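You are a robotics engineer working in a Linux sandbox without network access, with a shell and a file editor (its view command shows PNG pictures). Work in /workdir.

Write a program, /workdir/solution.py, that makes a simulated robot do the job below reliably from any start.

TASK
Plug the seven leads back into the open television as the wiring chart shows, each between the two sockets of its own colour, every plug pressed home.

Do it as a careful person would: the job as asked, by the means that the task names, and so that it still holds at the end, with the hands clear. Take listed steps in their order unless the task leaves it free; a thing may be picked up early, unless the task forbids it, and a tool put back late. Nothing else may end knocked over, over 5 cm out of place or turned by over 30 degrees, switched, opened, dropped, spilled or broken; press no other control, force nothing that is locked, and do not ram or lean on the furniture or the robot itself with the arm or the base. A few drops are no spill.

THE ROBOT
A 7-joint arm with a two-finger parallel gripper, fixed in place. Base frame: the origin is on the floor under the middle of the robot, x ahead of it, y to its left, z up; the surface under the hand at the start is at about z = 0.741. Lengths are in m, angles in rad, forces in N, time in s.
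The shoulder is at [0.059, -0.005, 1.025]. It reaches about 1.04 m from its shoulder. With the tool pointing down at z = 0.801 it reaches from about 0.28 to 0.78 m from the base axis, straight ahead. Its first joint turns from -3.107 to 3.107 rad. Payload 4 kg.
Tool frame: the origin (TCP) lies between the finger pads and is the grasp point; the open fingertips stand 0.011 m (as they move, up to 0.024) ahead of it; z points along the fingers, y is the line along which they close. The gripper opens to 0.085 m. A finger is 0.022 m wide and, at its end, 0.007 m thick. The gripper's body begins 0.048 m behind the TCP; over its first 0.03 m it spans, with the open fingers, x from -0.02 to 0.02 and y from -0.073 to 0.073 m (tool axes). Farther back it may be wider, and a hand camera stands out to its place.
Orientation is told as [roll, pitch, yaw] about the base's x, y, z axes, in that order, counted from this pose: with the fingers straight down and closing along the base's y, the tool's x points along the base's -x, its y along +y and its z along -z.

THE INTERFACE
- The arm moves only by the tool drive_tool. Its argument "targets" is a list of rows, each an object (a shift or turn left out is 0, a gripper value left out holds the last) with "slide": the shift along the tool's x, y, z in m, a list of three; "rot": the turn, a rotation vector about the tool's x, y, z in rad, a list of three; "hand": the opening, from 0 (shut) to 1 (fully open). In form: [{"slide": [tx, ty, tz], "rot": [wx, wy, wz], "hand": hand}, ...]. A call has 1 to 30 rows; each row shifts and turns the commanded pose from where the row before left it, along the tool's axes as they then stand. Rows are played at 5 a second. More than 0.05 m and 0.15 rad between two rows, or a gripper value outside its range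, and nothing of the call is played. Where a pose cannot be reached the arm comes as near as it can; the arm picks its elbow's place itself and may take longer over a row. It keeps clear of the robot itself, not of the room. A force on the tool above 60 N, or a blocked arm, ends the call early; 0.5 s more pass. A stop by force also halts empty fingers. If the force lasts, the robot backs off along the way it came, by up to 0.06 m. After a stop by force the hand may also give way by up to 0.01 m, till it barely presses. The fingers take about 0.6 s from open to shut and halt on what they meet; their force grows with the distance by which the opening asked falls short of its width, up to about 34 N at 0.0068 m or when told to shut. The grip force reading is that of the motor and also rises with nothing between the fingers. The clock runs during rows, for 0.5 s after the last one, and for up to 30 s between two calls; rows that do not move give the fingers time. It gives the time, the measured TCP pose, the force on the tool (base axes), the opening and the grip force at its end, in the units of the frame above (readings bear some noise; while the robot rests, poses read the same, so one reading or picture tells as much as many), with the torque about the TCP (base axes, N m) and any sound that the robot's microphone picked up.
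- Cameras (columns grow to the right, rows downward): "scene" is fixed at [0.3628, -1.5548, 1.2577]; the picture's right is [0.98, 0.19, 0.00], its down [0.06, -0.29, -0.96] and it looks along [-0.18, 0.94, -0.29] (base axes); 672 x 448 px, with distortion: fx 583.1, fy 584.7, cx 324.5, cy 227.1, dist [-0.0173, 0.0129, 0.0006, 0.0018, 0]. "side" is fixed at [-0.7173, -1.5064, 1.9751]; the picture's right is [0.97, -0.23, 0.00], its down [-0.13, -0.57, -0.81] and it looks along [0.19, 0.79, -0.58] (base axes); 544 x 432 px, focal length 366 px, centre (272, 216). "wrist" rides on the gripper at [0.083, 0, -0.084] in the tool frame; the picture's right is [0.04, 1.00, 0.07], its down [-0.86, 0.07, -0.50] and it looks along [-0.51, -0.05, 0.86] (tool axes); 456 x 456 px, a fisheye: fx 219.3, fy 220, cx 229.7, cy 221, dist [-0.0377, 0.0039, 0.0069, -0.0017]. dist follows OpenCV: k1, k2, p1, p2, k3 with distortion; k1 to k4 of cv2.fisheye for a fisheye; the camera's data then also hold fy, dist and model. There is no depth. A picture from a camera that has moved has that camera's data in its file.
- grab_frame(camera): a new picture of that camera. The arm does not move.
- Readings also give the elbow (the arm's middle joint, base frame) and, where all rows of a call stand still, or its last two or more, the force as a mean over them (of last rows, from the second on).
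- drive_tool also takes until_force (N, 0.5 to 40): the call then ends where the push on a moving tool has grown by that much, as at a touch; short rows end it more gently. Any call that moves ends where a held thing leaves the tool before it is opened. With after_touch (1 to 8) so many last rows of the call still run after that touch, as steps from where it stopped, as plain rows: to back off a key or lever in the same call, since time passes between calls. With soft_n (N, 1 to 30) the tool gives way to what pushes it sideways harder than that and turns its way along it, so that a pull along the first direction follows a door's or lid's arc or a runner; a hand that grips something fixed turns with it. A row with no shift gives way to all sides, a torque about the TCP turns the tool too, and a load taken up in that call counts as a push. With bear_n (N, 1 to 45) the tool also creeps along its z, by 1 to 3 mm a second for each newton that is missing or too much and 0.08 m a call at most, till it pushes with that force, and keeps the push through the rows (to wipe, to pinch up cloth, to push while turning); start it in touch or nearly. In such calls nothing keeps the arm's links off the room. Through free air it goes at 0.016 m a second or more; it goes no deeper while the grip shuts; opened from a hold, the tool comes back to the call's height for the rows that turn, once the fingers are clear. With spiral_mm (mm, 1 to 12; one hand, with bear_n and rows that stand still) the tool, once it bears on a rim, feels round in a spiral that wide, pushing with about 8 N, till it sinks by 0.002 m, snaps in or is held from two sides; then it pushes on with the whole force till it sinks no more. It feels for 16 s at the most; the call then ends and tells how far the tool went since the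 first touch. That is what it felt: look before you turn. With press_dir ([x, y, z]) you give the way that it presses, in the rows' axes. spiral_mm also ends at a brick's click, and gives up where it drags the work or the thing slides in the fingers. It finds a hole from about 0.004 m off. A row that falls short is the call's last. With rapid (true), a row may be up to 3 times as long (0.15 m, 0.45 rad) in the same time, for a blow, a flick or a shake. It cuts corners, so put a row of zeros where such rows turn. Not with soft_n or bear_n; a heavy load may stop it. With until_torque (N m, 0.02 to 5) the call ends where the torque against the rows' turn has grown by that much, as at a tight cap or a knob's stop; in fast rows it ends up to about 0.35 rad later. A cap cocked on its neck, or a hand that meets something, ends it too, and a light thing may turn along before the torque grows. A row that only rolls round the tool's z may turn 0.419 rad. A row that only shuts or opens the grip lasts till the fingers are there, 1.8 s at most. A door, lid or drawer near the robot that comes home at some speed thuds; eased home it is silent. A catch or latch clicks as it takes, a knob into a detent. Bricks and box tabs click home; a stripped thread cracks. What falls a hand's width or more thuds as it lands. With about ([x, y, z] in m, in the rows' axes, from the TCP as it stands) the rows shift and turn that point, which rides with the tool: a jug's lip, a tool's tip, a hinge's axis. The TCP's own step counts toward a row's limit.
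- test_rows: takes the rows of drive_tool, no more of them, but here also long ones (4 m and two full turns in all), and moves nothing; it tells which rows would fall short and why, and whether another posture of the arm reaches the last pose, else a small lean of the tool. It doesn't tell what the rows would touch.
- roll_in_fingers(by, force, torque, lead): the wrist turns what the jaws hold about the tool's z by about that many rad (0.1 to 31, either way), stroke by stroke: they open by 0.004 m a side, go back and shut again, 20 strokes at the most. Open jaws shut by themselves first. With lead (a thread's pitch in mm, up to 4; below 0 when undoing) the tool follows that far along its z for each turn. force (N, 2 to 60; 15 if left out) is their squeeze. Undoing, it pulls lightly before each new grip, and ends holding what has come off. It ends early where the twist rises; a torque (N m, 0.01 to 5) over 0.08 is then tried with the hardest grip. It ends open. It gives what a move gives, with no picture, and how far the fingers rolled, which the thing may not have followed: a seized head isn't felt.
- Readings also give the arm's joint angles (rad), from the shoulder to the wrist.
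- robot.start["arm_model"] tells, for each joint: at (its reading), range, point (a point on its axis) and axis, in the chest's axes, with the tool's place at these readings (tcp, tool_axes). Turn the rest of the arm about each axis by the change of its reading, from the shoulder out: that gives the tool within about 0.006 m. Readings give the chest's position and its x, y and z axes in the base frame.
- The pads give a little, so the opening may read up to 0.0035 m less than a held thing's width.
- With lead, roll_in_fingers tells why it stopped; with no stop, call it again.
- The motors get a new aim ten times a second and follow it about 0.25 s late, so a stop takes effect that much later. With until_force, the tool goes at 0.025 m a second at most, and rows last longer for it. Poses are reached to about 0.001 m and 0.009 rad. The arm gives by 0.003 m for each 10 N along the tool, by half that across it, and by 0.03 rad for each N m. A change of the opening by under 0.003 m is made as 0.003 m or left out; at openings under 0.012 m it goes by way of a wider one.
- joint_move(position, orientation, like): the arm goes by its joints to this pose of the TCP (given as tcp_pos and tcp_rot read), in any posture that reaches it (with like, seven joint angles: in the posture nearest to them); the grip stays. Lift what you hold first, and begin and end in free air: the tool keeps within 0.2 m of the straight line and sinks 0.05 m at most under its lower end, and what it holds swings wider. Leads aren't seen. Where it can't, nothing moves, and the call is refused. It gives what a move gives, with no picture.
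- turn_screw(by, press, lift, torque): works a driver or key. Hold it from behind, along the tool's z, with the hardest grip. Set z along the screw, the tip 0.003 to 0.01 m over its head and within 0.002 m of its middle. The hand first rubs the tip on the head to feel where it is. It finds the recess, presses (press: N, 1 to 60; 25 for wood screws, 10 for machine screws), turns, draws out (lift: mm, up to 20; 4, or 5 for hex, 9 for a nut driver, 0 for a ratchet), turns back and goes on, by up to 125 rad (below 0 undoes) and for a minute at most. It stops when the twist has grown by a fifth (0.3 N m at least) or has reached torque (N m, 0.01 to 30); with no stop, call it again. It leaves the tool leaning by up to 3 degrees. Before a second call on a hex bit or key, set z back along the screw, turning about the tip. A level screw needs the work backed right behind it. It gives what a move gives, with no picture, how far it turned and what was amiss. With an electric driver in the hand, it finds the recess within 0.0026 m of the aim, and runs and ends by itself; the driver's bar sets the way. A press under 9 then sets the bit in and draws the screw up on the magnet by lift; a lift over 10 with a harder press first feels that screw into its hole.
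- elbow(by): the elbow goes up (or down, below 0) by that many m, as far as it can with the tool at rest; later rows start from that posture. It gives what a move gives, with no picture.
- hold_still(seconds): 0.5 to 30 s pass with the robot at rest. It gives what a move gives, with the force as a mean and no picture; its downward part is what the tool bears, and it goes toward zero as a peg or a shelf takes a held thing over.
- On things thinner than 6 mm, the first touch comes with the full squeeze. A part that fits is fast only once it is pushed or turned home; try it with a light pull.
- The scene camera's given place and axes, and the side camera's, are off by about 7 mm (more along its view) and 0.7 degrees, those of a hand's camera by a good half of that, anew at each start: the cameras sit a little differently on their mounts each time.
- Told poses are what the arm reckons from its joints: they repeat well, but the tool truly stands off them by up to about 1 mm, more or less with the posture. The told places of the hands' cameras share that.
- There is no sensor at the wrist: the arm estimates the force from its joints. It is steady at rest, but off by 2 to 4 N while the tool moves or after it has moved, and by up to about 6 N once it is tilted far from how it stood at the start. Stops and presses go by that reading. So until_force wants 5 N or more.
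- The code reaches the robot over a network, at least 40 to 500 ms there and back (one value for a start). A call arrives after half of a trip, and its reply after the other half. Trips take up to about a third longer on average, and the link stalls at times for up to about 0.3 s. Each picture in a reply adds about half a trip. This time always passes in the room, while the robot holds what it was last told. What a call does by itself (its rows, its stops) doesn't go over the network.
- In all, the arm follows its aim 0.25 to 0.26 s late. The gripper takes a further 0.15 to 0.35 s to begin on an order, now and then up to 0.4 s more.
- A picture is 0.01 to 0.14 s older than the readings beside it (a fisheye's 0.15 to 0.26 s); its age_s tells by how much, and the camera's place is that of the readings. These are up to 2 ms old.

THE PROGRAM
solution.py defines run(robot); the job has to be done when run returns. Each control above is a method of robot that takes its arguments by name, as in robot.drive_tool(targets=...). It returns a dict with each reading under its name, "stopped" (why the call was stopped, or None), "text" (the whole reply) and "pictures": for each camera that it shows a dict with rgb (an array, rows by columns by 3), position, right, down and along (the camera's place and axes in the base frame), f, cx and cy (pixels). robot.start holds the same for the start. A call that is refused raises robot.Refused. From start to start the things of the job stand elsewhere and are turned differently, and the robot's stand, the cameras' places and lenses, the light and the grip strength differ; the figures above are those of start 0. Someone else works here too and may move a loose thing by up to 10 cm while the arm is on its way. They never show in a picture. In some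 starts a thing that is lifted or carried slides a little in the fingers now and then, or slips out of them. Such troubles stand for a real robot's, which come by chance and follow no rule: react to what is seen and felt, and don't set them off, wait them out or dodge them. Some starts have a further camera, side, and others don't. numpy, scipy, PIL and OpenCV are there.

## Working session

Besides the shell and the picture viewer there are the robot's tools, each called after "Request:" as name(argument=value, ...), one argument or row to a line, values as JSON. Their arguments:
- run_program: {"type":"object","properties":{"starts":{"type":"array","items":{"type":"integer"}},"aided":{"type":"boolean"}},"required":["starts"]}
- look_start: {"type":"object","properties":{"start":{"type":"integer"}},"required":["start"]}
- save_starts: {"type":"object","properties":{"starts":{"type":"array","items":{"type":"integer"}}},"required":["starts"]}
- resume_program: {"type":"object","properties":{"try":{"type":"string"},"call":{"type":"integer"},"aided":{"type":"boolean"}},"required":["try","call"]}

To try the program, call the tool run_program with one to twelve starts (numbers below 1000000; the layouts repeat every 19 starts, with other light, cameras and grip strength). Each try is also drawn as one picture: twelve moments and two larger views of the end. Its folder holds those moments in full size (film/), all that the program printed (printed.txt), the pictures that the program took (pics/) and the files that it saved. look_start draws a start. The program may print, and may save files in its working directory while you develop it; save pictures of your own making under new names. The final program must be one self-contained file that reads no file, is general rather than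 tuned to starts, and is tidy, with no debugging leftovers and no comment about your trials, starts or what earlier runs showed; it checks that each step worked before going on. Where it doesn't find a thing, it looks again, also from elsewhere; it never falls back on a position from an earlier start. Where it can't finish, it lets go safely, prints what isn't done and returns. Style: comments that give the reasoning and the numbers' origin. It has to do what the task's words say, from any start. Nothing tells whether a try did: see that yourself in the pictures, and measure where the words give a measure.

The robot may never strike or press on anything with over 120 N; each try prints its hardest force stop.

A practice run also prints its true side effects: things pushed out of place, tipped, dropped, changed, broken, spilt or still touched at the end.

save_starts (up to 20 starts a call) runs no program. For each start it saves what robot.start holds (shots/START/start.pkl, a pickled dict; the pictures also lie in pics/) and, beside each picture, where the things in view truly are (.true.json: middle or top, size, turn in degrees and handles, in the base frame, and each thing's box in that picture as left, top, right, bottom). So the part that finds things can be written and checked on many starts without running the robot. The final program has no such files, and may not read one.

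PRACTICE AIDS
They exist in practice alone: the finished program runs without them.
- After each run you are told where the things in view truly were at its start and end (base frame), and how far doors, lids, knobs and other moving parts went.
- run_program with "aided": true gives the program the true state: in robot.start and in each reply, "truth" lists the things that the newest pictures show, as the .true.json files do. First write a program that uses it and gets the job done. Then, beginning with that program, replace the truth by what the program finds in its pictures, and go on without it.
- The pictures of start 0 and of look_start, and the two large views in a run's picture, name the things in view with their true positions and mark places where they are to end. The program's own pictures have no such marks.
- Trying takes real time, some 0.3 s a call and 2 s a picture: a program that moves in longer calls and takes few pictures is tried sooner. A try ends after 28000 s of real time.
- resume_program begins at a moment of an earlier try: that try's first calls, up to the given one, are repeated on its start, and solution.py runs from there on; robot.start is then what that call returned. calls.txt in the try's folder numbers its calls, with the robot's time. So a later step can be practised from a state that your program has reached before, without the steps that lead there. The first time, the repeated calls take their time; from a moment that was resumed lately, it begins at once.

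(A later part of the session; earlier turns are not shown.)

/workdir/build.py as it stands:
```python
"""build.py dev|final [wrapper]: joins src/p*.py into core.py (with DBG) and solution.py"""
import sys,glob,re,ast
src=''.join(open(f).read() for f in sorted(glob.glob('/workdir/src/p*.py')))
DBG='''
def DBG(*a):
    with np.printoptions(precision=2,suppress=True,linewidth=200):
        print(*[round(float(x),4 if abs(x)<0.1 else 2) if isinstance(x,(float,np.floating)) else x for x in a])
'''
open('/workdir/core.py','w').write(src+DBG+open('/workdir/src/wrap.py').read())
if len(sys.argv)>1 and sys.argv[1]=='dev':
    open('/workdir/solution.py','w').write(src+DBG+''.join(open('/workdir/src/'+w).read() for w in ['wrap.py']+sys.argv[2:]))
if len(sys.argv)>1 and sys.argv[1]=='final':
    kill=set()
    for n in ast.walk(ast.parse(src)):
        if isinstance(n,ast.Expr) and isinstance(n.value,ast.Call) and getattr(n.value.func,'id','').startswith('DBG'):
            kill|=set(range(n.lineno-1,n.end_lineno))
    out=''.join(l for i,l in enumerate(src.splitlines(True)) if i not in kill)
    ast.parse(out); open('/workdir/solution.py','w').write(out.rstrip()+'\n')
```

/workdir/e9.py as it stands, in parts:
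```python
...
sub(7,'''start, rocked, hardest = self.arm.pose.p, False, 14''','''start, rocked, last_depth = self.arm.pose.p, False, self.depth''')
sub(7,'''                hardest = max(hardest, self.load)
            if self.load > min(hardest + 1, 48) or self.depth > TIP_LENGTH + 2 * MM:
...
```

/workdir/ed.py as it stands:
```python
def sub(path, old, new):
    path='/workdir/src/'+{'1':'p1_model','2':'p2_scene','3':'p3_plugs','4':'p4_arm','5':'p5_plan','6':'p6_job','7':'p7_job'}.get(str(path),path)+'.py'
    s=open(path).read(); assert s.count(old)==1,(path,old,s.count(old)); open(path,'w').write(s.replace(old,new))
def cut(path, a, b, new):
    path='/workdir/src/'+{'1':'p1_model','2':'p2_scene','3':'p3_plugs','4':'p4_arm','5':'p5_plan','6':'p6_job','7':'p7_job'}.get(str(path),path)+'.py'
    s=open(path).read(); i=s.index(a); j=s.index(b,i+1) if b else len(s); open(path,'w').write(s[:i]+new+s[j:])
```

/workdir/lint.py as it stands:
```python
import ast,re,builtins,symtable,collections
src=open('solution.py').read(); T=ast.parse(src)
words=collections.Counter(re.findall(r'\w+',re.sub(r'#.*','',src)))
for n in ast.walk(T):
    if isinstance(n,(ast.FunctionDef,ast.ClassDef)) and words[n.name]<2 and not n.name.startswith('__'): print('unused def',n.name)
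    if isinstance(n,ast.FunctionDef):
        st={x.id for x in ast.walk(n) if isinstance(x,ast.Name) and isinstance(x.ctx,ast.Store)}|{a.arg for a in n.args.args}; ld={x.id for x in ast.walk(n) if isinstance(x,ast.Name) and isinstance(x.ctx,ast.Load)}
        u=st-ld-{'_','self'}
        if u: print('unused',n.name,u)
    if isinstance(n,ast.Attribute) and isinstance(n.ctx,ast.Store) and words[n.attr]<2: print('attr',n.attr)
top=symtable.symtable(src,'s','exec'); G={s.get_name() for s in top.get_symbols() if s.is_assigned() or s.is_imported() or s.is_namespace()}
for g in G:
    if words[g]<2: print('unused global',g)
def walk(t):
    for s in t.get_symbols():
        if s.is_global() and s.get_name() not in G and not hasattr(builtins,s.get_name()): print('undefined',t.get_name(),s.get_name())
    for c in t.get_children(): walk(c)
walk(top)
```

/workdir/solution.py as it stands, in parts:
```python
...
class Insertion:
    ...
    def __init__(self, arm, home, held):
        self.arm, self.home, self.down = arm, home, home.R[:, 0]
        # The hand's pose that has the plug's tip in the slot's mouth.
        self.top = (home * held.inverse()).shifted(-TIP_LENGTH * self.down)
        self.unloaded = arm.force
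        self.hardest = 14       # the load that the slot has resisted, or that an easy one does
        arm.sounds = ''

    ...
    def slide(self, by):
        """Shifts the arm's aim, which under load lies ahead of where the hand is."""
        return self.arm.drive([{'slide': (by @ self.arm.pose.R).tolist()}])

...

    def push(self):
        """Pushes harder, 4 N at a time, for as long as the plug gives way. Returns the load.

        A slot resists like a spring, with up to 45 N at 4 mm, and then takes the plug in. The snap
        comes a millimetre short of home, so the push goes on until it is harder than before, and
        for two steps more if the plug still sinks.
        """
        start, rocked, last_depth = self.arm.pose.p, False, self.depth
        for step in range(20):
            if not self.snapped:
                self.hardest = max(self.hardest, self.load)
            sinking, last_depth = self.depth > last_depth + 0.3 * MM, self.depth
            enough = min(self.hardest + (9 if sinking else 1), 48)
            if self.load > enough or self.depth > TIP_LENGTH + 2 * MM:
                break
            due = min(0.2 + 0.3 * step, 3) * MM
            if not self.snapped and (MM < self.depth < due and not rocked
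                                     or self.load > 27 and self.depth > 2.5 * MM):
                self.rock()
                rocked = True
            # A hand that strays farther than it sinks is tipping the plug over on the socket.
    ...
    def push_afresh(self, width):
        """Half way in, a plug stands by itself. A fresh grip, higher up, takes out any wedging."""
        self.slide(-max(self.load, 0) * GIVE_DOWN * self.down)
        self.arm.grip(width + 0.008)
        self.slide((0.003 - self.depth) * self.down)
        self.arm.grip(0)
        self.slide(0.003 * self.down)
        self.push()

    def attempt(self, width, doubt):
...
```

Request:
resume_program(
  try="037_start168",
  call=439,
  aided=true,
)

```text
start 168: the program ran to its end; ended at 1125 s after 50 calls; force stops 0; side effects: none; picture: runs/039_start168/film.png
truly, at the start (base frame, m): brown lead middle [0.432, 0.095, 0.739]; brown plug middle [0.31, 0.126, 0.741], turned -104.0 degrees; brown plug middle [0.554, 0.067, 0.741], turned -104.0 degrees; pink lead middle [0.41, 0.167, 0.738]; pink plug middle [0.286, 0.172, 0.741], turned -92.0 degrees; pink plug middle [0.534, 0.162, 0.741], turned -94.0 degrees; red lead middle [0.512, 0.162, 0.74]; red plug middle [0.393, 0.217, 0.742], turned -124.0 degrees; red plug middle [0.641, 0.133, 0.741], turned -98.0 degrees; blue lead middle [0.371, -0.55, 0.739]; blue plug middle [0.25, -0.5, 0.743], turned -112.0 degrees; blue plug middle [0.493, -0.599, 0.741], turned -113.0 degrees; green lead middle [0.494, 0.24, 0.738]; green plug middle [0.36, 0.244, 0.741], turned -91.0 degrees; green plug middle [0.628, 0.239, 0.741], turned -91.0 degrees; yellow lead middle [0.316, -0.433, 0.739]
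truly, at the end (base frame, m): brown lead middle [0.451, 0.248, 0.742]; brown plug middle [0.328, 0.252, 0.743], turned -94.0 degrees; pink lead middle [0.41, 0.167, 0.739]; pink plug middle [0.286, 0.172, 0.741], turned -92.0 degrees; red lead middle [0.372, -0.145, 0.833]; red plug middle [0.397, -0.104, 0.782], turned 85.0 degrees; red plug middle [0.388, -0.213, 0.782], turned -94.0 degrees; blue lead middle [0.371, -0.55, 0.739]; blue plug middle [0.25, -0.5, 0.743], turned -112.0 degrees; blue plug middle [0.493, -0.599, 0.741], turned -113.0 degrees; green lead middle [0.287, -0.285, 0.793]; green plug middle [0.24, -0.397, 0.744], turned -24.0 degrees; green plug middle [0.333, -0.209, 0.782], turned -93.0 degrees; yellow lead middle [0.29, -0.18, 0.797]; yellow plug middle [0.26, -0.2, 0.781], turned 84.0 degrees; yellow plug middle [0.339, -0.237, 0.773], turned 141.0 degrees
.1  -0.86  0.87] [-19.7    0.17   0.19] [-0.01  0.35  0.38]  [([0.388, -0.214, 0.786], [0.771, 0.801], 4)]
1 [ 4.8  -1.01  1.48] [-22.4   -0.66   0.96] [0.02 0.4  0.41]  [([0.389, -0.214, 0.786], [0.771, 0.801], 5)]
1 [ 5.4  -1.17  2.  ] [-24.1   -0.96   0.98] [0.08 0.37 0.26]  [([0.389, -0.214, 0.785], [0.77, 0.801], 7)]
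1 [ 6.3  -1.44  2.42] [-25.9   -0.63  -0.05] [0.06 0.18 0.27]  [([0.389, -0.214, 0.785], [0.77, 0.801], 8)]
1 [ 7.1  -1.3   3.01] [-28.31  -1.99   0.46] [0.09 0.31 0.24]  [([0.39, -0.214, 0.785], [0.77, 0.8], 9)]
6 [12.2  -0.85 -0.04] [-19.8    0.57  -1.14] [-0.01  0.63  0.43] snap [([0.388, -0.214, 0.782], [0.767, 0.797], 3)]
1 [12.2  -0.75 -0.05] [-24.     1.26  -1.5 ] [-0.09  0.68  0.43] snap [([0.388, -0.214, 0.782], [0.767, 0.797], 3)]
push ended
1 [12.   -0.77 -0.34] [-1.31 -1.98 -1.05] [-0.14  0.28  0.41] snap [([0.388, -0.214, 0.782], [0.767, 0.797], 3)]
2 [12.4   0.46 -0.04] [-0.4   0.08 -1.61] [-0.25 -0.05  0.35] snap [([0.388, -0.214, 0.782], [0.767, 0.797], 3)]
1 [ 2.9   0.47 -0.14] [-0.4  -0.61 -1.46] [ 0.03 -0.04  0.15] snap False
2 [ 2.8   0.38 -0.03] [-0.2  -0.12 -1.6 ] [ 0.01 -0.04  0.15] snap False
1 [2.9  0.4  0.17] [-6.2  -0.01 -1.6 ] [0.03 0.09 0.13] snap False
1 [3.   0.41 0.27] [-10.4    0.19  -1.82] [0.05 0.2  0.14] snap [([0.388, -0.213, 0.782], [0.768, 0.796], 2)]
1 [3.   0.31 0.38] [-14.7    0.99  -0.68] [0.11 0.22 0.1 ] snap [([0.388, -0.213, 0.782], [0.768, 0.796], 2)]
1 [3.6  0.11 0.39] [-17.3   -1.13   0.29] [0.16 0.27 0.17] snap [([0.388, -0.213, 0.782], [0.767, 0.796], 1)]
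1 [3.6  0.11 0.39] [-20.4   -0.36  -0.27] [0.15 0.28 0.18] snap [([0.388, -0.213, 0.782], [0.767, 0.796], 1)]
1 [3.7  0.11 0.39] [-24.5    0.12  -0.61] [0.13 0.39 0.18] snap [([0.388, -0.213, 0.782], [0.767, 0.796], 1)]
1 [3.7  0.11 0.39] [-28.6    0.49  -1.24] [0.13 0.45 0.15] snap [([0.388, -0.213, 0.782], [0.767, 0.796], 1)]
1 [5.5  0.11 0.49] [-30.3    1.61  -2.33] [0.08 0.4  0.22] snap [([0.388, -0.213, 0.782], [0.767, 0.796], 1)]
1 [6.4  0.12 0.59] [-30.89   2.31  -2.38] [0.11 0.57 0.15] snap [([0.388, -0.213, 0.782], [0.767, 0.796], 1)]
1 [10.6   0.07  0.09] [-27.7    1.17  -2.69] [-0.08  0.27  0.25] snap [([0.388, -0.213, 0.782], [0.767, 0.796], 1)]
afresh ended
1 [10.4   0.24 -0.32] [-1.1  -0.24  0.72] [-0.24  0.    0.32] snap [([0.388, -0.213, 0.782], [0.767, 0.796], 1)]
2 [11.7   0.82 -1.87] [ 0.9   0.26 -1.83] [-0.09  0.06  0.27] snap [([0.388, -0.213, 0.782], [0.767, 0.796], 1)]
[([0.388, -0.213, 0.782], [0.767, 0.796], 1)]
```

```bash
cd /workdir; cp v/solution_040.py solution.py; tail -16 solution.py
```

```text
            if all(lead.done for lead in self.scout.leads) or not self.turns_left:
                break


def run(robot):
    """Does the job, and says what is left undone if it cannot finish."""
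    job = Job(robot)
    try:
        job.scout.survey()
        job.wire()
    except (Setback, robot.Refused) as trouble:
        print(f'Giving up: {trouble}')
    done = [lead.name for lead in job.scout.leads if lead.done]
    missing = [name for name in COLOURS if name not in done]
    print(f'Not plugged in at both ends: {", ".join(missing)}' if missing
          else 'All seven leads are plugged in.')
```

```bash
cd /workdir; export OMP_NUM_THREADS=1 OPENBLAS_NUM_THREADS=1; cat > e10.py <<'E'
from ed import *
sub(7,'''        self.hardest = 14       # the load that the slot has resisted, or that an easy one does
''','')
sub(7,'''    def push(self):''','''    def push(self, hardest=14):''')
sub(7,'''so the push goes on until it is harder than before, and
        for two steps more if the plug still sinks.
''','''so the push goes on until it is over the 'hardest' so far,
        and for two steps more if the plug still sinks.
''')
sub(7,'''self.hardest = max(self.hardest, self.load)''','''hardest = max(hardest, self.load)''')
sub(7,'''min(self.hardest + (9''','''min(hardest + (9''')
sub(7,'''        self.slide(0.003 * self.down)
        self.push()
''','''        self.slide(0.003 * self.down)
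        self.push(19)       # firm, but under the 30 N at which the pads slide
''')
E
python3 e10.py; python3 build.py; python3 build.py final; python3 lint.py; awk 'length>100' solution.py; grep -c DBG solution.py; sed -n '/    def push(self/,/^# The job/p' solution.py; cp solution.py v/solution_040.py; cp -r src src_v13; python3 -c "import solution; print('ok')"
```

```text
unused def run
unused global run
0
    def push(self, hardest=14):
        """Pushes harder, 4 N at a time, for as long as the plug gives way. Returns the load.

        A slot resists like a spring, with up to 45 N at 4 mm, and then takes the plug in. The snap
        comes a millimetre short of home, so the push goes on until it is over the 'hardest' so far,
        and for two steps more if the plug still sinks.
        """
        start, rocked, last_depth = self.arm.pose.p, False, self.depth
        for step in range(20):
            if not self.snapped:
                hardest = max(hardest, self.load)
            sinking, last_depth = self.depth > last_depth + 0.3 * MM, self.depth
            enough = min(hardest + (9 if sinking else 1), 48)
            if self.load > enough or self.depth > TIP_LENGTH + 2 * MM:
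                break
            due = min(0.2 + 0.3 * step, 3) * MM
            if not self.snapped and (MM < self.depth < due and not rocked
                                     or self.load > 27 and self.depth > 2.5 * MM):
                self.rock()
                rocked = True
            # A hand that strays farther than it sinks is tipping the plug over on the socket.
            strayed = np.linalg.norm(np.cross(self.arm.pose.p - start, self.down))
            if not self.snapped and (self.depth < due or strayed > max(self.depth, 2 * MM)):
                break
            # Giving way to the sideways force lets the slot centre the plug. Beyond the 1.5 mm
            # that its mouth can guide, that would only tip the plug in the fingers.
            aside = np.clip(self.arm.force - self.unloaded + self.load * self.down, -8, 8)
            if not self.slide(0.002 * self.down + 0.7 * (strayed < 1.5 * MM) * GIVE_ASIDE * aside):
                break
        return self.load

    def push_afresh(self, width):
        """Half way in, a plug stands by itself. A fresh grip, higher up, takes out any wedging."""
        self.slide(-max(self.load, 0) * GIVE_DOWN * self.down)
        self.arm.grip(width + 0.008)
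        self.slide((0.003 - self.depth) * self.down)
        self.arm.grip(0)
        self.slide(0.003 * self.down)
        self.push(19)       # firm, but under the 30 N at which the pads slide

    def attempt(self, width, doubt):
        """Tries the likeliest places for the slot; whether the plug snapped in."""
        self.find_level()
        # The aim is least sure in the direction of the lean, which the camera looks along.
        pads = unit(self.top.R[:, 1] - (self.top.R[:, 1] @ self.down) * self.down)
        grid = plane_grid(7 * MM, 5 * MM, 0.25 * MM)
        chance = np.exp(-np.hypot(grid[..., 0] / 1.2, grid[..., 1] / 0.7) / MM / np.sqrt(doubt))
        offsets = grid @ np.array([np.cross(pads, self.down), pads, self.down])
        for _ in range(12):
            self.touch(self.top.shifted(offsets.reshape(-1, 3)[cv2.blur(chance, (9, 9)).argmax()]))
            tried = self.arm.pose.p - self.top.p - self.depth * self.down
            load = self.push()
            # A hand that sank farther than the tip is long has slid on the plug, so even after the
            # snap that may not be home.
            if self.depth > (TIP_LENGTH + 2 * MM if self.snapped else 4 * MM):
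                self.push_afresh(width)
            if self.snapped:
                self.slide(-max(self.load, 0) * GIVE_DOWN * self.down)
                return True
            # After a hard or a deep push the plug may sit differently in the fingers.
            shaken = load > 20 or self.depth > 2.5 * MM
            self.top = self.top.shifted(0.3 * self.depth * self.down)
            self.lift()
            if shaken:
                break
            chance /= 1 + (1.4 * MM / (np.linalg.norm(offsets - tried, axis=-1) + 0.2 * MM)) ** 6
        return False


# ---------------------------------------------------------------------------
# The job
ok
```

```bash
cd /workdir && cmp solution.py v/solution_040.py && echo same && python3 -c "import ast;ast.parse(open('solution.py').read());print('ok')" && wc -l solution.py
```

```text
same
ok
2742 solution.py
```

Request:
run_program(
  starts=[170,171,172,173,174,175,176,177,178,179],
  aided=false,
)

```text
start 170: the program ran to its end; ended at 2078 s after 1028 calls; force stops 0; side effects: none; picture: runs/040_start170/film.png
truly, at the start (base frame, m): brown lead middle [0.541, 0.15, 0.741]; brown plug middle [0.416, 0.146, 0.744], turned -85.0 degrees; brown plug middle [0.667, 0.148, 0.744], turned -95.0 degrees; pink lead middle [0.453, 0.161, 0.742]; pink plug middle [0.329, 0.162, 0.744], turned -88.0 degrees; pink plug middle [0.577, 0.162, 0.746], turned -89.0 degrees; red lead middle [0.597, 0.178, 0.741]; red plug middle [0.464, 0.171, 0.744], turned -86.0 degrees; red plug middle [0.731, 0.183, 0.744], turned -89.0 degrees; blue lead middle [0.493, -0.497, 0.742]; blue plug middle [0.362, -0.498, 0.744], turned -88.0 degrees; blue plug middle [0.624, -0.498, 0.747], turned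 -92.0 degrees; green lead middle [0.622, 0.283, 0.741]; green plug middle [0.489, 0.292, 0.744], turned -93.0 degrees; green plug middle [0.756, 0.278, 0.744], turned -93.0 degrees; yellow lead middle [0.562, -0.366, 0.741]
truly, at the end (base frame, m): brown lead middle [0.41, 0.034, 0.832]; brown plug middle [0.392, 0.07, 0.785], turned 87.0 degrees; brown plug middle [0.476, 0.026, 0.784], turned -92.0 degrees; pink lead middle [0.582, -0.016, 0.845]; pink plug middle [0.538, 0.023, 0.784], turned -93.0 degrees; pink plug middle [0.597, -0.048, 0.785], turned 88.0 degrees; red lead middle [0.49, -0.108, 0.836]; red plug middle [0.508, -0.176, 0.785], turned 85.0 degrees; red plug middle [0.513, -0.067, 0.785], turned -93.0 degrees; blue lead middle [0.553, -0.191, 0.847]; blue plug middle [0.592, -0.143, 0.785], turned -93.0 degrees; blue plug middle [0.533, -0.229, 0.784], turned -92.0 degrees; green lead middle [0.396, -0.132, 0.844]; green plug middle [0.384, -0.087, 0.784], turned 90.0 degrees; green plug middle [0.453, -0.174, 0.785], turned -93.0 degrees; yellow lead middle [0.418, -0.172, 0.835]
All seven leads are plugged in.

start 171: the program ran to its end; ended at 1659 s after 885 calls; force stops 0; side effects: none; picture: runs/040_start171/film.png
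truly, at the start (base frame, m): brown lead middle [0.448, 0.144, 0.744]; brown plug middle [0.325, 0.174, 0.747], turned -104.0 degrees; brown plug middle [0.57, 0.115, 0.747], turned -104.0 degrees; pink lead middle [0.473, 0.243, 0.744]; pink plug middle [0.352, 0.271, 0.747], turned -102.0 degrees; pink plug middle [0.594, 0.218, 0.747], turned -102.0 degrees; red lead middle [0.562, 0.161, 0.744]; red plug middle [0.439, 0.211, 0.747], turned -112.0 degrees; red plug middle [0.687, 0.113, 0.747], turned -112.0 degrees; blue lead middle [0.329, -0.496, 0.744]; blue plug middle [0.202, -0.464, 0.747], turned -104.0 degrees; blue plug middle [0.456, -0.526, 0.747], turned -104.0 degrees; green lead middle [0.505, 0.305, 0.744]; green plug middle [0.376, 0.341, 0.747], turned -105.0 degrees; green plug middle [0.635, 0.272, 0.747], turned -105.0 degrees; yellow lead middle [0.431, -0.425, 0.744]
truly, at the end (base frame, m): brown lead middle [0.383, 0.039, 0.85]; brown plug middle [0.352, 0.074, 0.787], turned -98.0 degrees; brown plug middle [0.433, 0.024, 0.787], turned -97.0 degrees; pink lead middle [0.51, -0.001, 0.833]; pink plug middle [0.549, -0.056, 0.787], turned 82.0 degrees; pink plug middle [0.495, 0.017, 0.787], turned -97.0 degrees; red lead middle [0.438, -0.11, 0.84]; red plug middle [0.452, -0.179, 0.787], turned 81.0 degrees; red plug middle [0.464, -0.07, 0.787], turned -96.0 degrees; blue lead middle [0.494, -0.198, 0.849]; blue plug middle [0.537, -0.151, 0.787], turned -96.0 degrees; blue plug middle [0.473, -0.234, 0.787], turned -96.0 degrees; green lead middle [0.379, -0.098, 0.828]; green plug middle [0.334, -0.082, 0.787], turned 80.0 degrees; green plug middle [0.397, -0.172, 0.787], turned -98.0 degrees; yellow lead middle [0.365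, -0.169, 0.832]
All seven leads are plugged in.

start 172: the program ran to its end; ended at 2668 s after 1355 calls; force stops 0; side effects: none; picture: runs/040_start172/film.png
truly, at the start (base frame, m): brown lead middle [0.527, 0.06, 0.742]; brown plug middle [0.403, 0.08, 0.745], turned -99.0 degrees; brown plug middle [0.652, 0.042, 0.745], turned -99.0 degrees; pink lead middle [0.602, 0.135, 0.742]; pink plug middle [0.482, 0.166, 0.745], turned -104.0 degrees; pink plug middle [0.723, 0.107, 0.745], turned -104.0 degrees; red lead middle [0.65, 0.077, 0.742]; red plug middle [0.526, 0.126, 0.745], turned -111.0 degrees; red plug middle [0.775, 0.029, 0.745], turned -111.0 degrees; blue lead middle [0.414, -0.548, 0.742]; blue plug middle [0.284, -0.565, 0.745], turned -85.0 degrees; blue plug middle [0.544, -0.527, 0.745], turned -82.0 degrees; green lead middle [0.654, 0.182, 0.742]; green plug middle [0.526, 0.221, 0.745], turned -106.0 degrees; green plug middle [0.783, 0.146, 0.745], turned -106.0 degrees; yellow lead middle [0.458, -0.48, 0.742]
truly, at the end (base frame, m): brown lead middle [0.484, -0.042, 0.837]; brown plug middle [0.47, -0.004, 0.785], turned 77.0 degrees; brown plug middle [0.545, -0.064, 0.785], turned -102.0 degrees; pink lead middle [0.63, -0.13, 0.846]; pink plug middle [0.65, -0.158, 0.785], turned 76.0 degrees; pink plug middle [0.605, -0.078, 0.785], turned 75.0 degrees; red lead middle [0.541, -0.22, 0.847]; red plug middle [0.539, -0.268, 0.785], turned 75.0 degrees; red plug middle [0.564, -0.161, 0.785], turned 75.0 degrees; blue lead middle [0.591, -0.271, 0.847]; blue plug middle [0.553, -0.325, 0.786], turned -102.0 degrees; blue plug middle [0.627, -0.25, 0.785], turned -102.0 degrees; green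 lead middle [0.455, -0.236, 0.813]; green plug middle [0.434, -0.158, 0.786], turned -104.0 degrees; green plug middle [0.485, -0.254, 0.786], turned 75.0 degrees; yellow lead middle [0.437, -0.301, 0.803]
green lead: its plug slipped in the fingers
red lead: its socket is not to be felt
All seven leads are plugged in.

start 173: the program ran to its end; ended at 2090 s after 1145 calls; force stops 1, the hardest at 60 N; side effects: none; picture: runs/040_start173/film.png
truly, at the start (base frame, m): brown lead middle [0.42, 0.221, 0.741]; brown plug middle [0.297, 0.193, 0.744], turned -77.0 degrees; brown plug middle [0.542, 0.251, 0.744], turned -77.0 degrees; pink lead middle [0.387, 0.296, 0.741]; pink plug middle [0.264, 0.28, 0.744], turned -82.0 degrees; pink plug middle [0.51, 0.314, 0.744], turned -82.0 degrees; red lead middle [0.49, 0.29, 0.741]; red plug middle [0.362, 0.254, 0.744], turned -74.0 degrees; red plug middle [0.618, 0.328, 0.744], turned -74.0 degrees; blue lead middle [0.639, -0.435, 0.741]; blue plug middle [0.525, -0.501, 0.744], turned -59.0 degrees; blue plug middle [0.751, -0.368, 0.744], turned -59.0 degrees; green lead middle [0.534, 0.352, 0.741]; green plug middle [0.401, 0.364, 0.744], turned -95.0 degrees; green plug middle [0.668, 0.342, 0.744], turned -95.0 degrees; yellow lead middle [0.626, -0.28, 0.741]
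truly, at the end (base frame, m): brown lead middle [0.386, 0.111, 0.848]; brown plug middle [0.345, 0.126, 0.784], turned -75.0 degrees; brown plug middle [0.439, 0.111, 0.784], turned -74.0 degrees; pink lead middle [0.52, 0.116, 0.833]; pink plug middle [0.576, 0.081, 0.784], turned 105.0 degrees; pink plug middle [0.498, 0.128, 0.784], turned -74.0 degrees; red lead middle [0.495, -0.014, 0.838]; red plug middle [0.534, -0.07, 0.784], turned 104.0 degrees; red plug middle [0.504, 0.035, 0.784], turned -74.0 degrees; blue lead middle [0.598, -0.086, 0.827]; blue plug middle [0.603, -0.011, 0.784], turned 108.0 degrees; blue plug middle [0.575, -0.112, 0.784], turned -72.0 degrees; green lead middle [0.419, -0.067, 0.845]; green plug middle [0.388, -0.025, 0.784], turned 109.0 degrees; green plug middle [0.482, -0.085, 0.784], turned -76.0 degrees; yellow lead middle [0.449, -0.115, 0.848]
green lead: the lead was held back or lost on the way
green lead: its plug went out of sight
yellow lead: its plug sits badly in the fingers
blue lead: the pads did not close flat on its plug
blue lead: its socket is not to be felt
All seven leads are plugged in.

start 174: the program ran to its end; ended at 1928 s after 1065 calls; force stops 0; side effects: none; picture: runs/040_start174/film.png
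truly, at the start (base frame, m): brown lead middle [0.477, 0.346, 0.75]; brown plug middle [0.364, 0.29, 0.753], turned -63.0 degrees; brown plug middle [0.589, 0.403, 0.752], turned -63.0 degrees; pink lead middle [0.377, 0.382, 0.75]; pink plug middle [0.258, 0.345, 0.752], turned -72.0 degrees; pink plug middle [0.495, 0.42, 0.752], turned -72.0 degrees; red lead middle [0.422, 0.315, 0.749]; red plug middle [0.29, 0.3, 0.752], turned -83.0 degrees; red plug middle [0.555, 0.332, 0.752], turned -83.0 degrees; blue lead middle [0.661, -0.258, 0.749]; blue plug middle [0.53, -0.245, 0.752], turned -95.0 degrees; blue plug middle [0.791, -0.268, 0.752], turned -95.0 degrees; green lead middle [0.343, 0.471, 0.749]; green plug middle [0.216, 0.429, 0.752], turned -71.0 degrees; green plug middle [0.469, 0.516, 0.752], turned -71.0 degrees; yellow lead middle [0.522, -0.218, 0.75]
truly, at the end (base frame, m): brown lead middle [0.345, 0.18, 0.855]; brown plug middle [0.308, 0.195, 0.793], turned -75.0 degrees; brown plug middle [0.402, 0.18, 0.793], turned -75.0 degrees; pink lead middle [0.493, 0.18, 0.853]; pink plug middle [0.54, 0.149, 0.793], turned -74.0 degrees; pink plug middle [0.462, 0.197, 0.793], turned -75.0 degrees; red lead middle [0.481, 0.04, 0.856]; red plug middle [0.467, 0.105, 0.793], turned -76.0 degrees; red plug middle [0.497, -0.001, 0.793], turned -76.0 degrees; blue lead middle [0.552, -0.017, 0.837]; blue plug middle [0.566, 0.057, 0.793], turned 108.0 degrees; blue plug middle [0.538, -0.044, 0.793], turned -72.0 degrees; green lead middle [0.391, 0.041, 0.838]; green plug middle [0.352, 0.043, 0.793], turned 103.0 degrees; green plug middle [0.444, -0.016, 0.793], turned -77.0 degrees; yellow lead middle [0.409, -0.025, 0.837]
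All seven leads are plugged in.

start 175: the program ran to its end; ended at 1702 s after 942 calls; force stops 0; side effects: none; picture: runs/040_start175/film.png
truly, at the start (base frame, m): brown lead middle [0.581, -0.021, 0.753]; brown plug middle [0.486, 0.059, 0.756], turned -127.0 degrees; pink lead middle [0.578, 0.134, 0.752]; pink plug middle [0.455, 0.148, 0.755], turned -96.0 degrees; pink plug middle [0.702, 0.123, 0.755], turned -96.0 degrees; red lead middle [0.514, 0.101, 0.752]; red plug middle [0.388, 0.143, 0.755], turned -108.0 degrees; red plug middle [0.642, 0.062, 0.755], turned -108.0 degrees; blue lead middle [0.39, -0.598, 0.752]; blue plug middle [0.26, -0.611, 0.755], turned -84.0 degrees; blue plug middle [0.52, -0.583, 0.755], turned -84.0 degrees; green lead middle [0.555, 0.193, 0.752]; green plug middle [0.422, 0.213, 0.755], turned -98.0 degrees; green plug middle [0.687, 0.177, 0.755], turned -98.0 degrees; yellow lead middle [0.53, -0.498, 0.752]; yellow plug middle [0.404, -0.495, 0.755], turned -91.0 degrees
truly, at the end (base frame, m): brown lead middle [0.447, -0.059, 0.841]; brown plug middle [0.428, -0.007, 0.795], turned 79.0 degrees; brown plug middle [0.503, -0.064, 0.795], turned 77.0 degrees; pink lead middle [0.613, -0.113, 0.845]; pink plug middle [0.564, -0.077, 0.795], turned -102.0 degrees; pink plug middle [0.61, -0.156, 0.795], turned 79.0 degrees; red lead middle [0.492, -0.201, 0.848]; red plug middle [0.502, -0.268, 0.795], turned 76.0 degrees; red plug middle [0.525, -0.161, 0.795], turned -101.0 degrees; blue lead middle [0.542, -0.291, 0.856]; blue plug middle [0.59, -0.248, 0.795], turned -102.0 degrees; blue plug middle [0.518, -0.325, 0.795], turned -101.0 degrees; green lead middle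 [0.436, -0.179, 0.841]; green plug middle [0.394, -0.16, 0.795], turned 75.0 degrees; green plug middle [0.448, -0.256, 0.795], turned -102.0 degrees; yellow lead middle [0.397, -0.301, 0.837]
yellow lead: the fingers missed it
All seven leads are plugged in.

start 176: the program ran to its end; ended at 1943 s after 984 calls; force stops 0; side effects: none; picture: runs/040_start176/film.png
truly, at the start (base frame, m): brown lead middle [0.568, 0.212, 0.746]; brown plug middle [0.446, 0.245, 0.75], turned -105.0 degrees; brown plug middle [0.689, 0.178, 0.748], turned -106.0 degrees; pink lead middle [0.6, 0.36, 0.745]; pink plug middle [0.479, 0.334, 0.748], turned -77.0 degrees; pink plug middle [0.721, 0.388, 0.748], turned -77.0 degrees; red lead middle [0.488, 0.251, 0.745]; red plug middle [0.354, 0.26, 0.748], turned -93.0 degrees; red plug middle [0.621, 0.245, 0.748], turned -93.0 degrees; blue lead middle [0.558, -0.439, 0.745]; blue plug middle [0.431, -0.473, 0.748], turned -74.0 degrees; blue plug middle [0.683, -0.403, 0.748], turned -74.0 degrees; green lead middle [0.505, 0.386, 0.745]; green plug middle [0.372, 0.376, 0.748], turned -85.0 degrees; green plug middle [0.638, 0.399, 0.748], turned -85.0 degrees; yellow lead middle [0.545, -0.324, 0.745]
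truly, at the end (base frame, m): brown lead middle [0.474, 0.165, 0.823]; brown plug middle [0.41, 0.181, 0.788], turned 84.0 degrees; brown plug middle [0.49, 0.131, 0.788], turned 84.0 degrees; pink lead middle [0.58, 0.075, 0.85]; pink plug middle [0.605, 0.049, 0.788], turned 82.0 degrees; pink plug middle [0.552, 0.123, 0.788], turned 81.0 degrees; red lead middle [0.525, -0.021, 0.843]; red plug middle [0.508, -0.073, 0.788], turned 81.0 degrees; red plug middle [0.521, 0.036, 0.788], turned -97.0 degrees; blue lead middle [0.559, -0.113, 0.832]; blue plug middle [0.594, -0.046, 0.789], turned 84.0 degrees; blue plug middle [0.529, -0.128, 0.788], turned -95.0 degrees; green lead middle [0.435, 0.007, 0.835]; green plug middle [0.391, 0.024, 0.788], turned 81.0 degrees; green plug middle [0.453, -0.066, 0.789], turned -97.0 degrees; yellow lead middle [0.419, -0.062, 0.835]
blue lead: its plug sits badly in the fingers
All seven leads are plugged in.

start 177: the program ran to its end; ended at 2252 s after 1266 calls; force stops 1, the hardest at 60 N; side effects: none; picture: runs/040_start177/film.png
truly, at the start (base frame, m): brown lead middle [0.458, 0.172, 0.74]; brown plug middle [0.334, 0.194, 0.743], turned -100.0 degrees; brown plug middle [0.582, 0.152, 0.743], turned -100.0 degrees; pink lead middle [0.544, 0.243, 0.741]; pink plug middle [0.429, 0.29, 0.743], turned -112.0 degrees; pink plug middle [0.659, 0.197, 0.743], turned -112.0 degrees; red lead middle [0.574, 0.212, 0.74]; red plug middle [0.443, 0.189, 0.743], turned -79.0 degrees; red plug middle [0.705, 0.238, 0.743], turned -79.0 degrees; blue lead middle [0.365, -0.505, 0.74]; blue plug middle [0.241, -0.463, 0.743], turned -108.0 degrees; blue plug middle [0.49, -0.545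, 0.743], turned -108.0 degrees; green lead middle [0.474, 0.297, 0.74]; green plug middle [0.342, 0.319, 0.743], turned -99.0 degrees; green plug middle [0.607, 0.277, 0.743], turned -99.0 degrees; yellow lead middle [0.433, -0.36, 0.74]
truly, at the end (base frame, m): brown lead middle [0.399, 0.087, 0.848]; brown plug middle [0.361, 0.109, 0.783], turned -101.0 degrees; brown plug middle [0.437, 0.052, 0.783], turned -101.0 degrees; pink lead middle [0.514, 0.022, 0.829]; pink plug middle [0.545, -0.038, 0.783], turned 77.0 degrees; pink plug middle [0.498, 0.04, 0.783], turned -102.0 degrees; red lead middle [0.43, -0.107, 0.824]; red plug middle [0.46, -0.044, 0.783], turned -103.0 degrees; red plug middle [0.439, -0.153, 0.784], turned -102.0 degrees; blue lead middle [0.515, -0.175, 0.815]; blue plug middle [0.456, -0.209, 0.784], turned 77.0 degrees; blue plug middle [0.527, -0.131, 0.783], turned 77.0 degrees; green lead middle [0.371, -0.064, 0.829]; green plug middle [0.33, -0.046, 0.783], turned 76.0 degrees; green plug middle [0.385, -0.141, 0.784], turned -101.0 degrees; yellow lead middle [0.353, -0.135, 0.829]
red lead: its socket is not to be felt
brown lead: its socket is not to be felt
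All seven leads are plugged in.

start 178: the program ran to its end; ended at 1775 s after 937 calls; force stops 0; side effects: none; picture: runs/040_start178/film.png
truly, at the start (base frame, m): brown lead middle [0.454, 0.188, 0.742]; brown plug middle [0.329, 0.205, 0.745], turned -97.0 degrees; brown plug middle [0.579, 0.174, 0.745], turned -97.0 degrees; pink lead middle [0.52, 0.293, 0.742]; pink plug middle [0.409, 0.347, 0.745], turned -115.0 degrees; pink plug middle [0.633, 0.24, 0.745], turned -115.0 degrees; red lead middle [0.452, 0.246, 0.742]; red plug middle [0.321, 0.275, 0.745], turned -102.0 degrees; red plug middle [0.583, 0.22, 0.745], turned -102.0 degrees; blue lead middle [0.282, -0.469, 0.742]; blue plug middle [0.152, -0.483, 0.745], turned -83.0 degrees; blue plug middle [0.412, -0.452, 0.745], turned -83.0 degrees; green lead middle [0.477, 0.352, 0.742]; green plug middle [0.35, 0.394, 0.745], turned -108.0 degrees; green plug middle [0.605, 0.313, 0.745], turned -108.0 degrees; yellow lead middle [0.445, -0.339, 0.742]
truly, at the end (base frame, m): brown lead middle [0.397, 0.11, 0.818]; brown plug middle [0.406, 0.079, 0.785], turned -106.0 degrees; brown plug middle [0.335, 0.142, 0.786], turned -105.0 degrees; pink lead middle [0.48, 0.029, 0.846]; pink plug middle [0.505, -0.022, 0.785], turned -107.0 degrees; pink plug middle [0.465, 0.061, 0.785], turned -108.0 degrees; red lead middle [0.39, -0.05, 0.836]; red plug middle [0.387, -0.124, 0.786], turned 71.0 degrees; red plug middle [0.419, -0.02, 0.786], turned -106.0 degrees; blue lead middle [0.462, -0.155, 0.816]; blue plug middle [0.399, -0.183, 0.785], turned 71.0 degrees; blue plug middle [0.477, -0.112, 0.785], turned 71.0 degrees; green lead middle [0.325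, -0.077, 0.82]; green plug middle [0.289, -0.008, 0.785], turned 76.0 degrees; green plug middle [0.335, -0.109, 0.785], turned -104.0 degrees; yellow lead middle [0.302, -0.098, 0.83]
green lead: its plug sits badly in the fingers
All seven leads are plugged in.

start 179: the program ran to its end; ended at 1583 s after 849 calls; force stops 0; side effects: none; picture: runs/040_start179/film.png
truly, at the start (base frame, m): brown lead middle [0.374, 0.324, 0.743]; brown plug middle [0.249, 0.308, 0.746], turned -82.0 degrees; brown plug middle [0.498, 0.342, 0.746], turned -82.0 degrees; pink lead middle [0.351, 0.419, 0.743]; pink plug middle [0.231, 0.389, 0.746], turned -76.0 degrees; pink plug middle [0.472, 0.45, 0.746], turned -76.0 degrees; red lead middle [0.455, 0.423, 0.743]; red plug middle [0.328, 0.385, 0.746], turned -73.0 degrees; red plug middle [0.582, 0.464, 0.746], turned -73.0 degrees; blue lead middle [0.617, -0.273, 0.743]; blue plug middle [0.502, -0.335, 0.746], turned -61.0 degrees; blue plug middle [0.73, -0.207, 0.746], turned -59.0 degrees; green lead middle [0.418, 0.484, 0.743]; green plug middle [0.286, 0.46, 0.746], turned -79.0 degrees; green plug middle [0.549, 0.512, 0.746], turned -79.0 degrees; yellow lead middle [0.606, -0.172, 0.743]
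truly, at the end (base frame, m): brown lead middle [0.326, 0.182, 0.834]; brown plug middle [0.389, 0.199, 0.786], turned 111.0 degrees; brown plug middle [0.294, 0.208, 0.787], turned -69.0 degrees; pink lead middle [0.495, 0.191, 0.848]; pink plug middle [0.447, 0.22, 0.786], turned -72.0 degrees; pink plug middle [0.529, 0.178, 0.786], turned -71.0 degrees; red lead middle [0.455, 0.087, 0.837]; red plug middle [0.496, 0.025, 0.786], turned 108.0 degrees; red plug middle [0.459, 0.128, 0.787], turned -70.0 degrees; blue lead middle [0.539, 0.025, 0.85]; blue plug middle [0.561, 0.088, 0.787], turned -70.0 degrees; blue plug middle [0.54, -0.014, 0.787], turned -70.0 degrees; green lead middle [0.394, 0.065, 0.834]; green plug middle [0.348, 0.06, 0.787], turned 109.0 degrees; green plug middle [0.444, 0.007, 0.787], turned -70.0 degrees; yellow lead middle [0.411, -0.005, 0.833]
All seven leads are plugged in.
```

```bash
cd /workdir && export OMP_NUM_THREADS=1 OPENBLAS_NUM_THREADS=1; cat t52.py; time python3 t52.py 040; ls runs/040_start170 | head -20
```

```text
"""Final state of white and yellow plugs: crops with the outline of a fully seated plug."""
from d import *
import json,core
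core.DBG=lambda *a:None
def jv(run,idx):
    F=sorted(glob.glob(f'runs/{run}/pics/*_wrist.png'),key=lambda f:int(os.path.basename(f).split('_')[0])); out=[]
    def cam(f):
        j=json.load(open(f[:-3]+'json')); return j,Pose(j['position'],np.array([j[k] for k in ('right','down','along')]).T)
    j,C=cam(F[0]); M=C.inverse()*Pose(C.p-TOOL_AT_ZERO@(0.083,0,-0.084),TOOL_AT_ZERO)
    for i in idx:
        j,C=cam(F[i]); out.append(View(dict(j,rgb=cv2.imread(F[i])[...,::-1]),C*M,0.034 if i else 0.085,np.zeros(6)))
    return out
if __name__=='__main__':
    rows=[];tops=[]
    for d in sorted(glob.glob(f'runs/{sys.argv[1]}_*')):
        run=os.path.basename(d); V=jv(run,range(8)); tv,m=calibrate(V[2:],find_tv(V[:2],NOMINAL_HEIGHT))[:2]; w=socket_colours(V[2:],tv)
        E=jv(run,range(-7,0))
        for v in E: v.camera=v.told.nudged(m)
        ov=min(E,key=lambda v:v.tool.gap(V[2].tool)[1]+v.tool.gap(V[2].tool)[0]); sh=tv_shift(V[2],tv,ov,tv); tv=tv*sh
        print(run,'tv moved',(sh.p*1e3).round(1),np.degrees(rotvec(sh.R)[2]).round(2),'open slots',[k for v in E for k,_ in sight_slots(v,tv,2*MM,0.75)])
        g=plane_grid(0.17,0.25,0.00125)[::-1,::-1]; tops.append(lab(ov.sample(tv.out(g+0.01*UP))[0],run))
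        row=[]
        for n in ('white','yellow'):
            for k in w[n][0]:
                P=seat(tv,k,0); c=[v for v in E if v.sample(P.p[None,None])[1].all()]
                c.sort(key=lambda v:-np.hypot(*(v.camera.p-P.p)[:2])/np.linalg.norm(v.camera.p-P.p)**2)
                for v in c[:2]:
                    z=unit(P.p-v.camera.p); x=unit(np.cross(z,UP)); y=np.cross(z,x); s=0.0004
                    G=plane_grid(0.026,0.026,s); im=u8(v.sample(P.p+G[...,:1]*y+G[...,1:2]*x)[0])
                    q=P.out(CORNERS*BODY_HALF)-v.camera.p; q=q/(q@z)[:,None]*np.linalg.norm(P.p-v.camera.p); q=np.stack([q@x,q@y],1)/s+65
                    for p in q: cv2.circle(im,(p*16).astype(int),16,(255,0,255),-1,cv2.LINE_AA,4)
                    row.append(im)
        rows.append(lab(np.hstack(row),run[9:]))
    cv2.imwrite('v/m.png',np.vstack(rows)[...,::-1])
    while len(tops)%3: tops.append(tops[0]*0)
    cv2.imwrite('v/n.png',np.vstack([np.hstack(tops[i:i+3]) for i in range(0,len(tops),3)])[...,::-1])
040_start170 tv moved [1.5 0.9 0. ] -0.01 open slots []
040_start171 tv moved [ 0.  -0.4  0. ] 0.01 open slots []
040_start172 tv moved [-0.4  0.2  0. ] -0.11 open slots []
040_start173 tv moved [ 0.2 -0.2  0. ] -0.18 open slots []
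040_start174 tv moved [ 0.8 -0.5  0. ] -0.01 open slots []
040_start175 tv moved [22.8 -6.6  0. ] -5.33 open slots []
040_start176 tv moved [ 0.  -0.4  0. ] -0.05 open slots []
040_start177 tv moved [-0.5 -0.4  0. ] -0.01 open slots []
040_start178 tv moved [-0.2  0.4  0. ] 0.03 open slots [8]
040_start179 tv moved [-0.2  0.1  0. ] -0.03 open slots []
calls.txt
film
film.png
pics
printed.txt
solution.py
real	0m38.105s
user	0m37.594s
sys	0m0.655s
```

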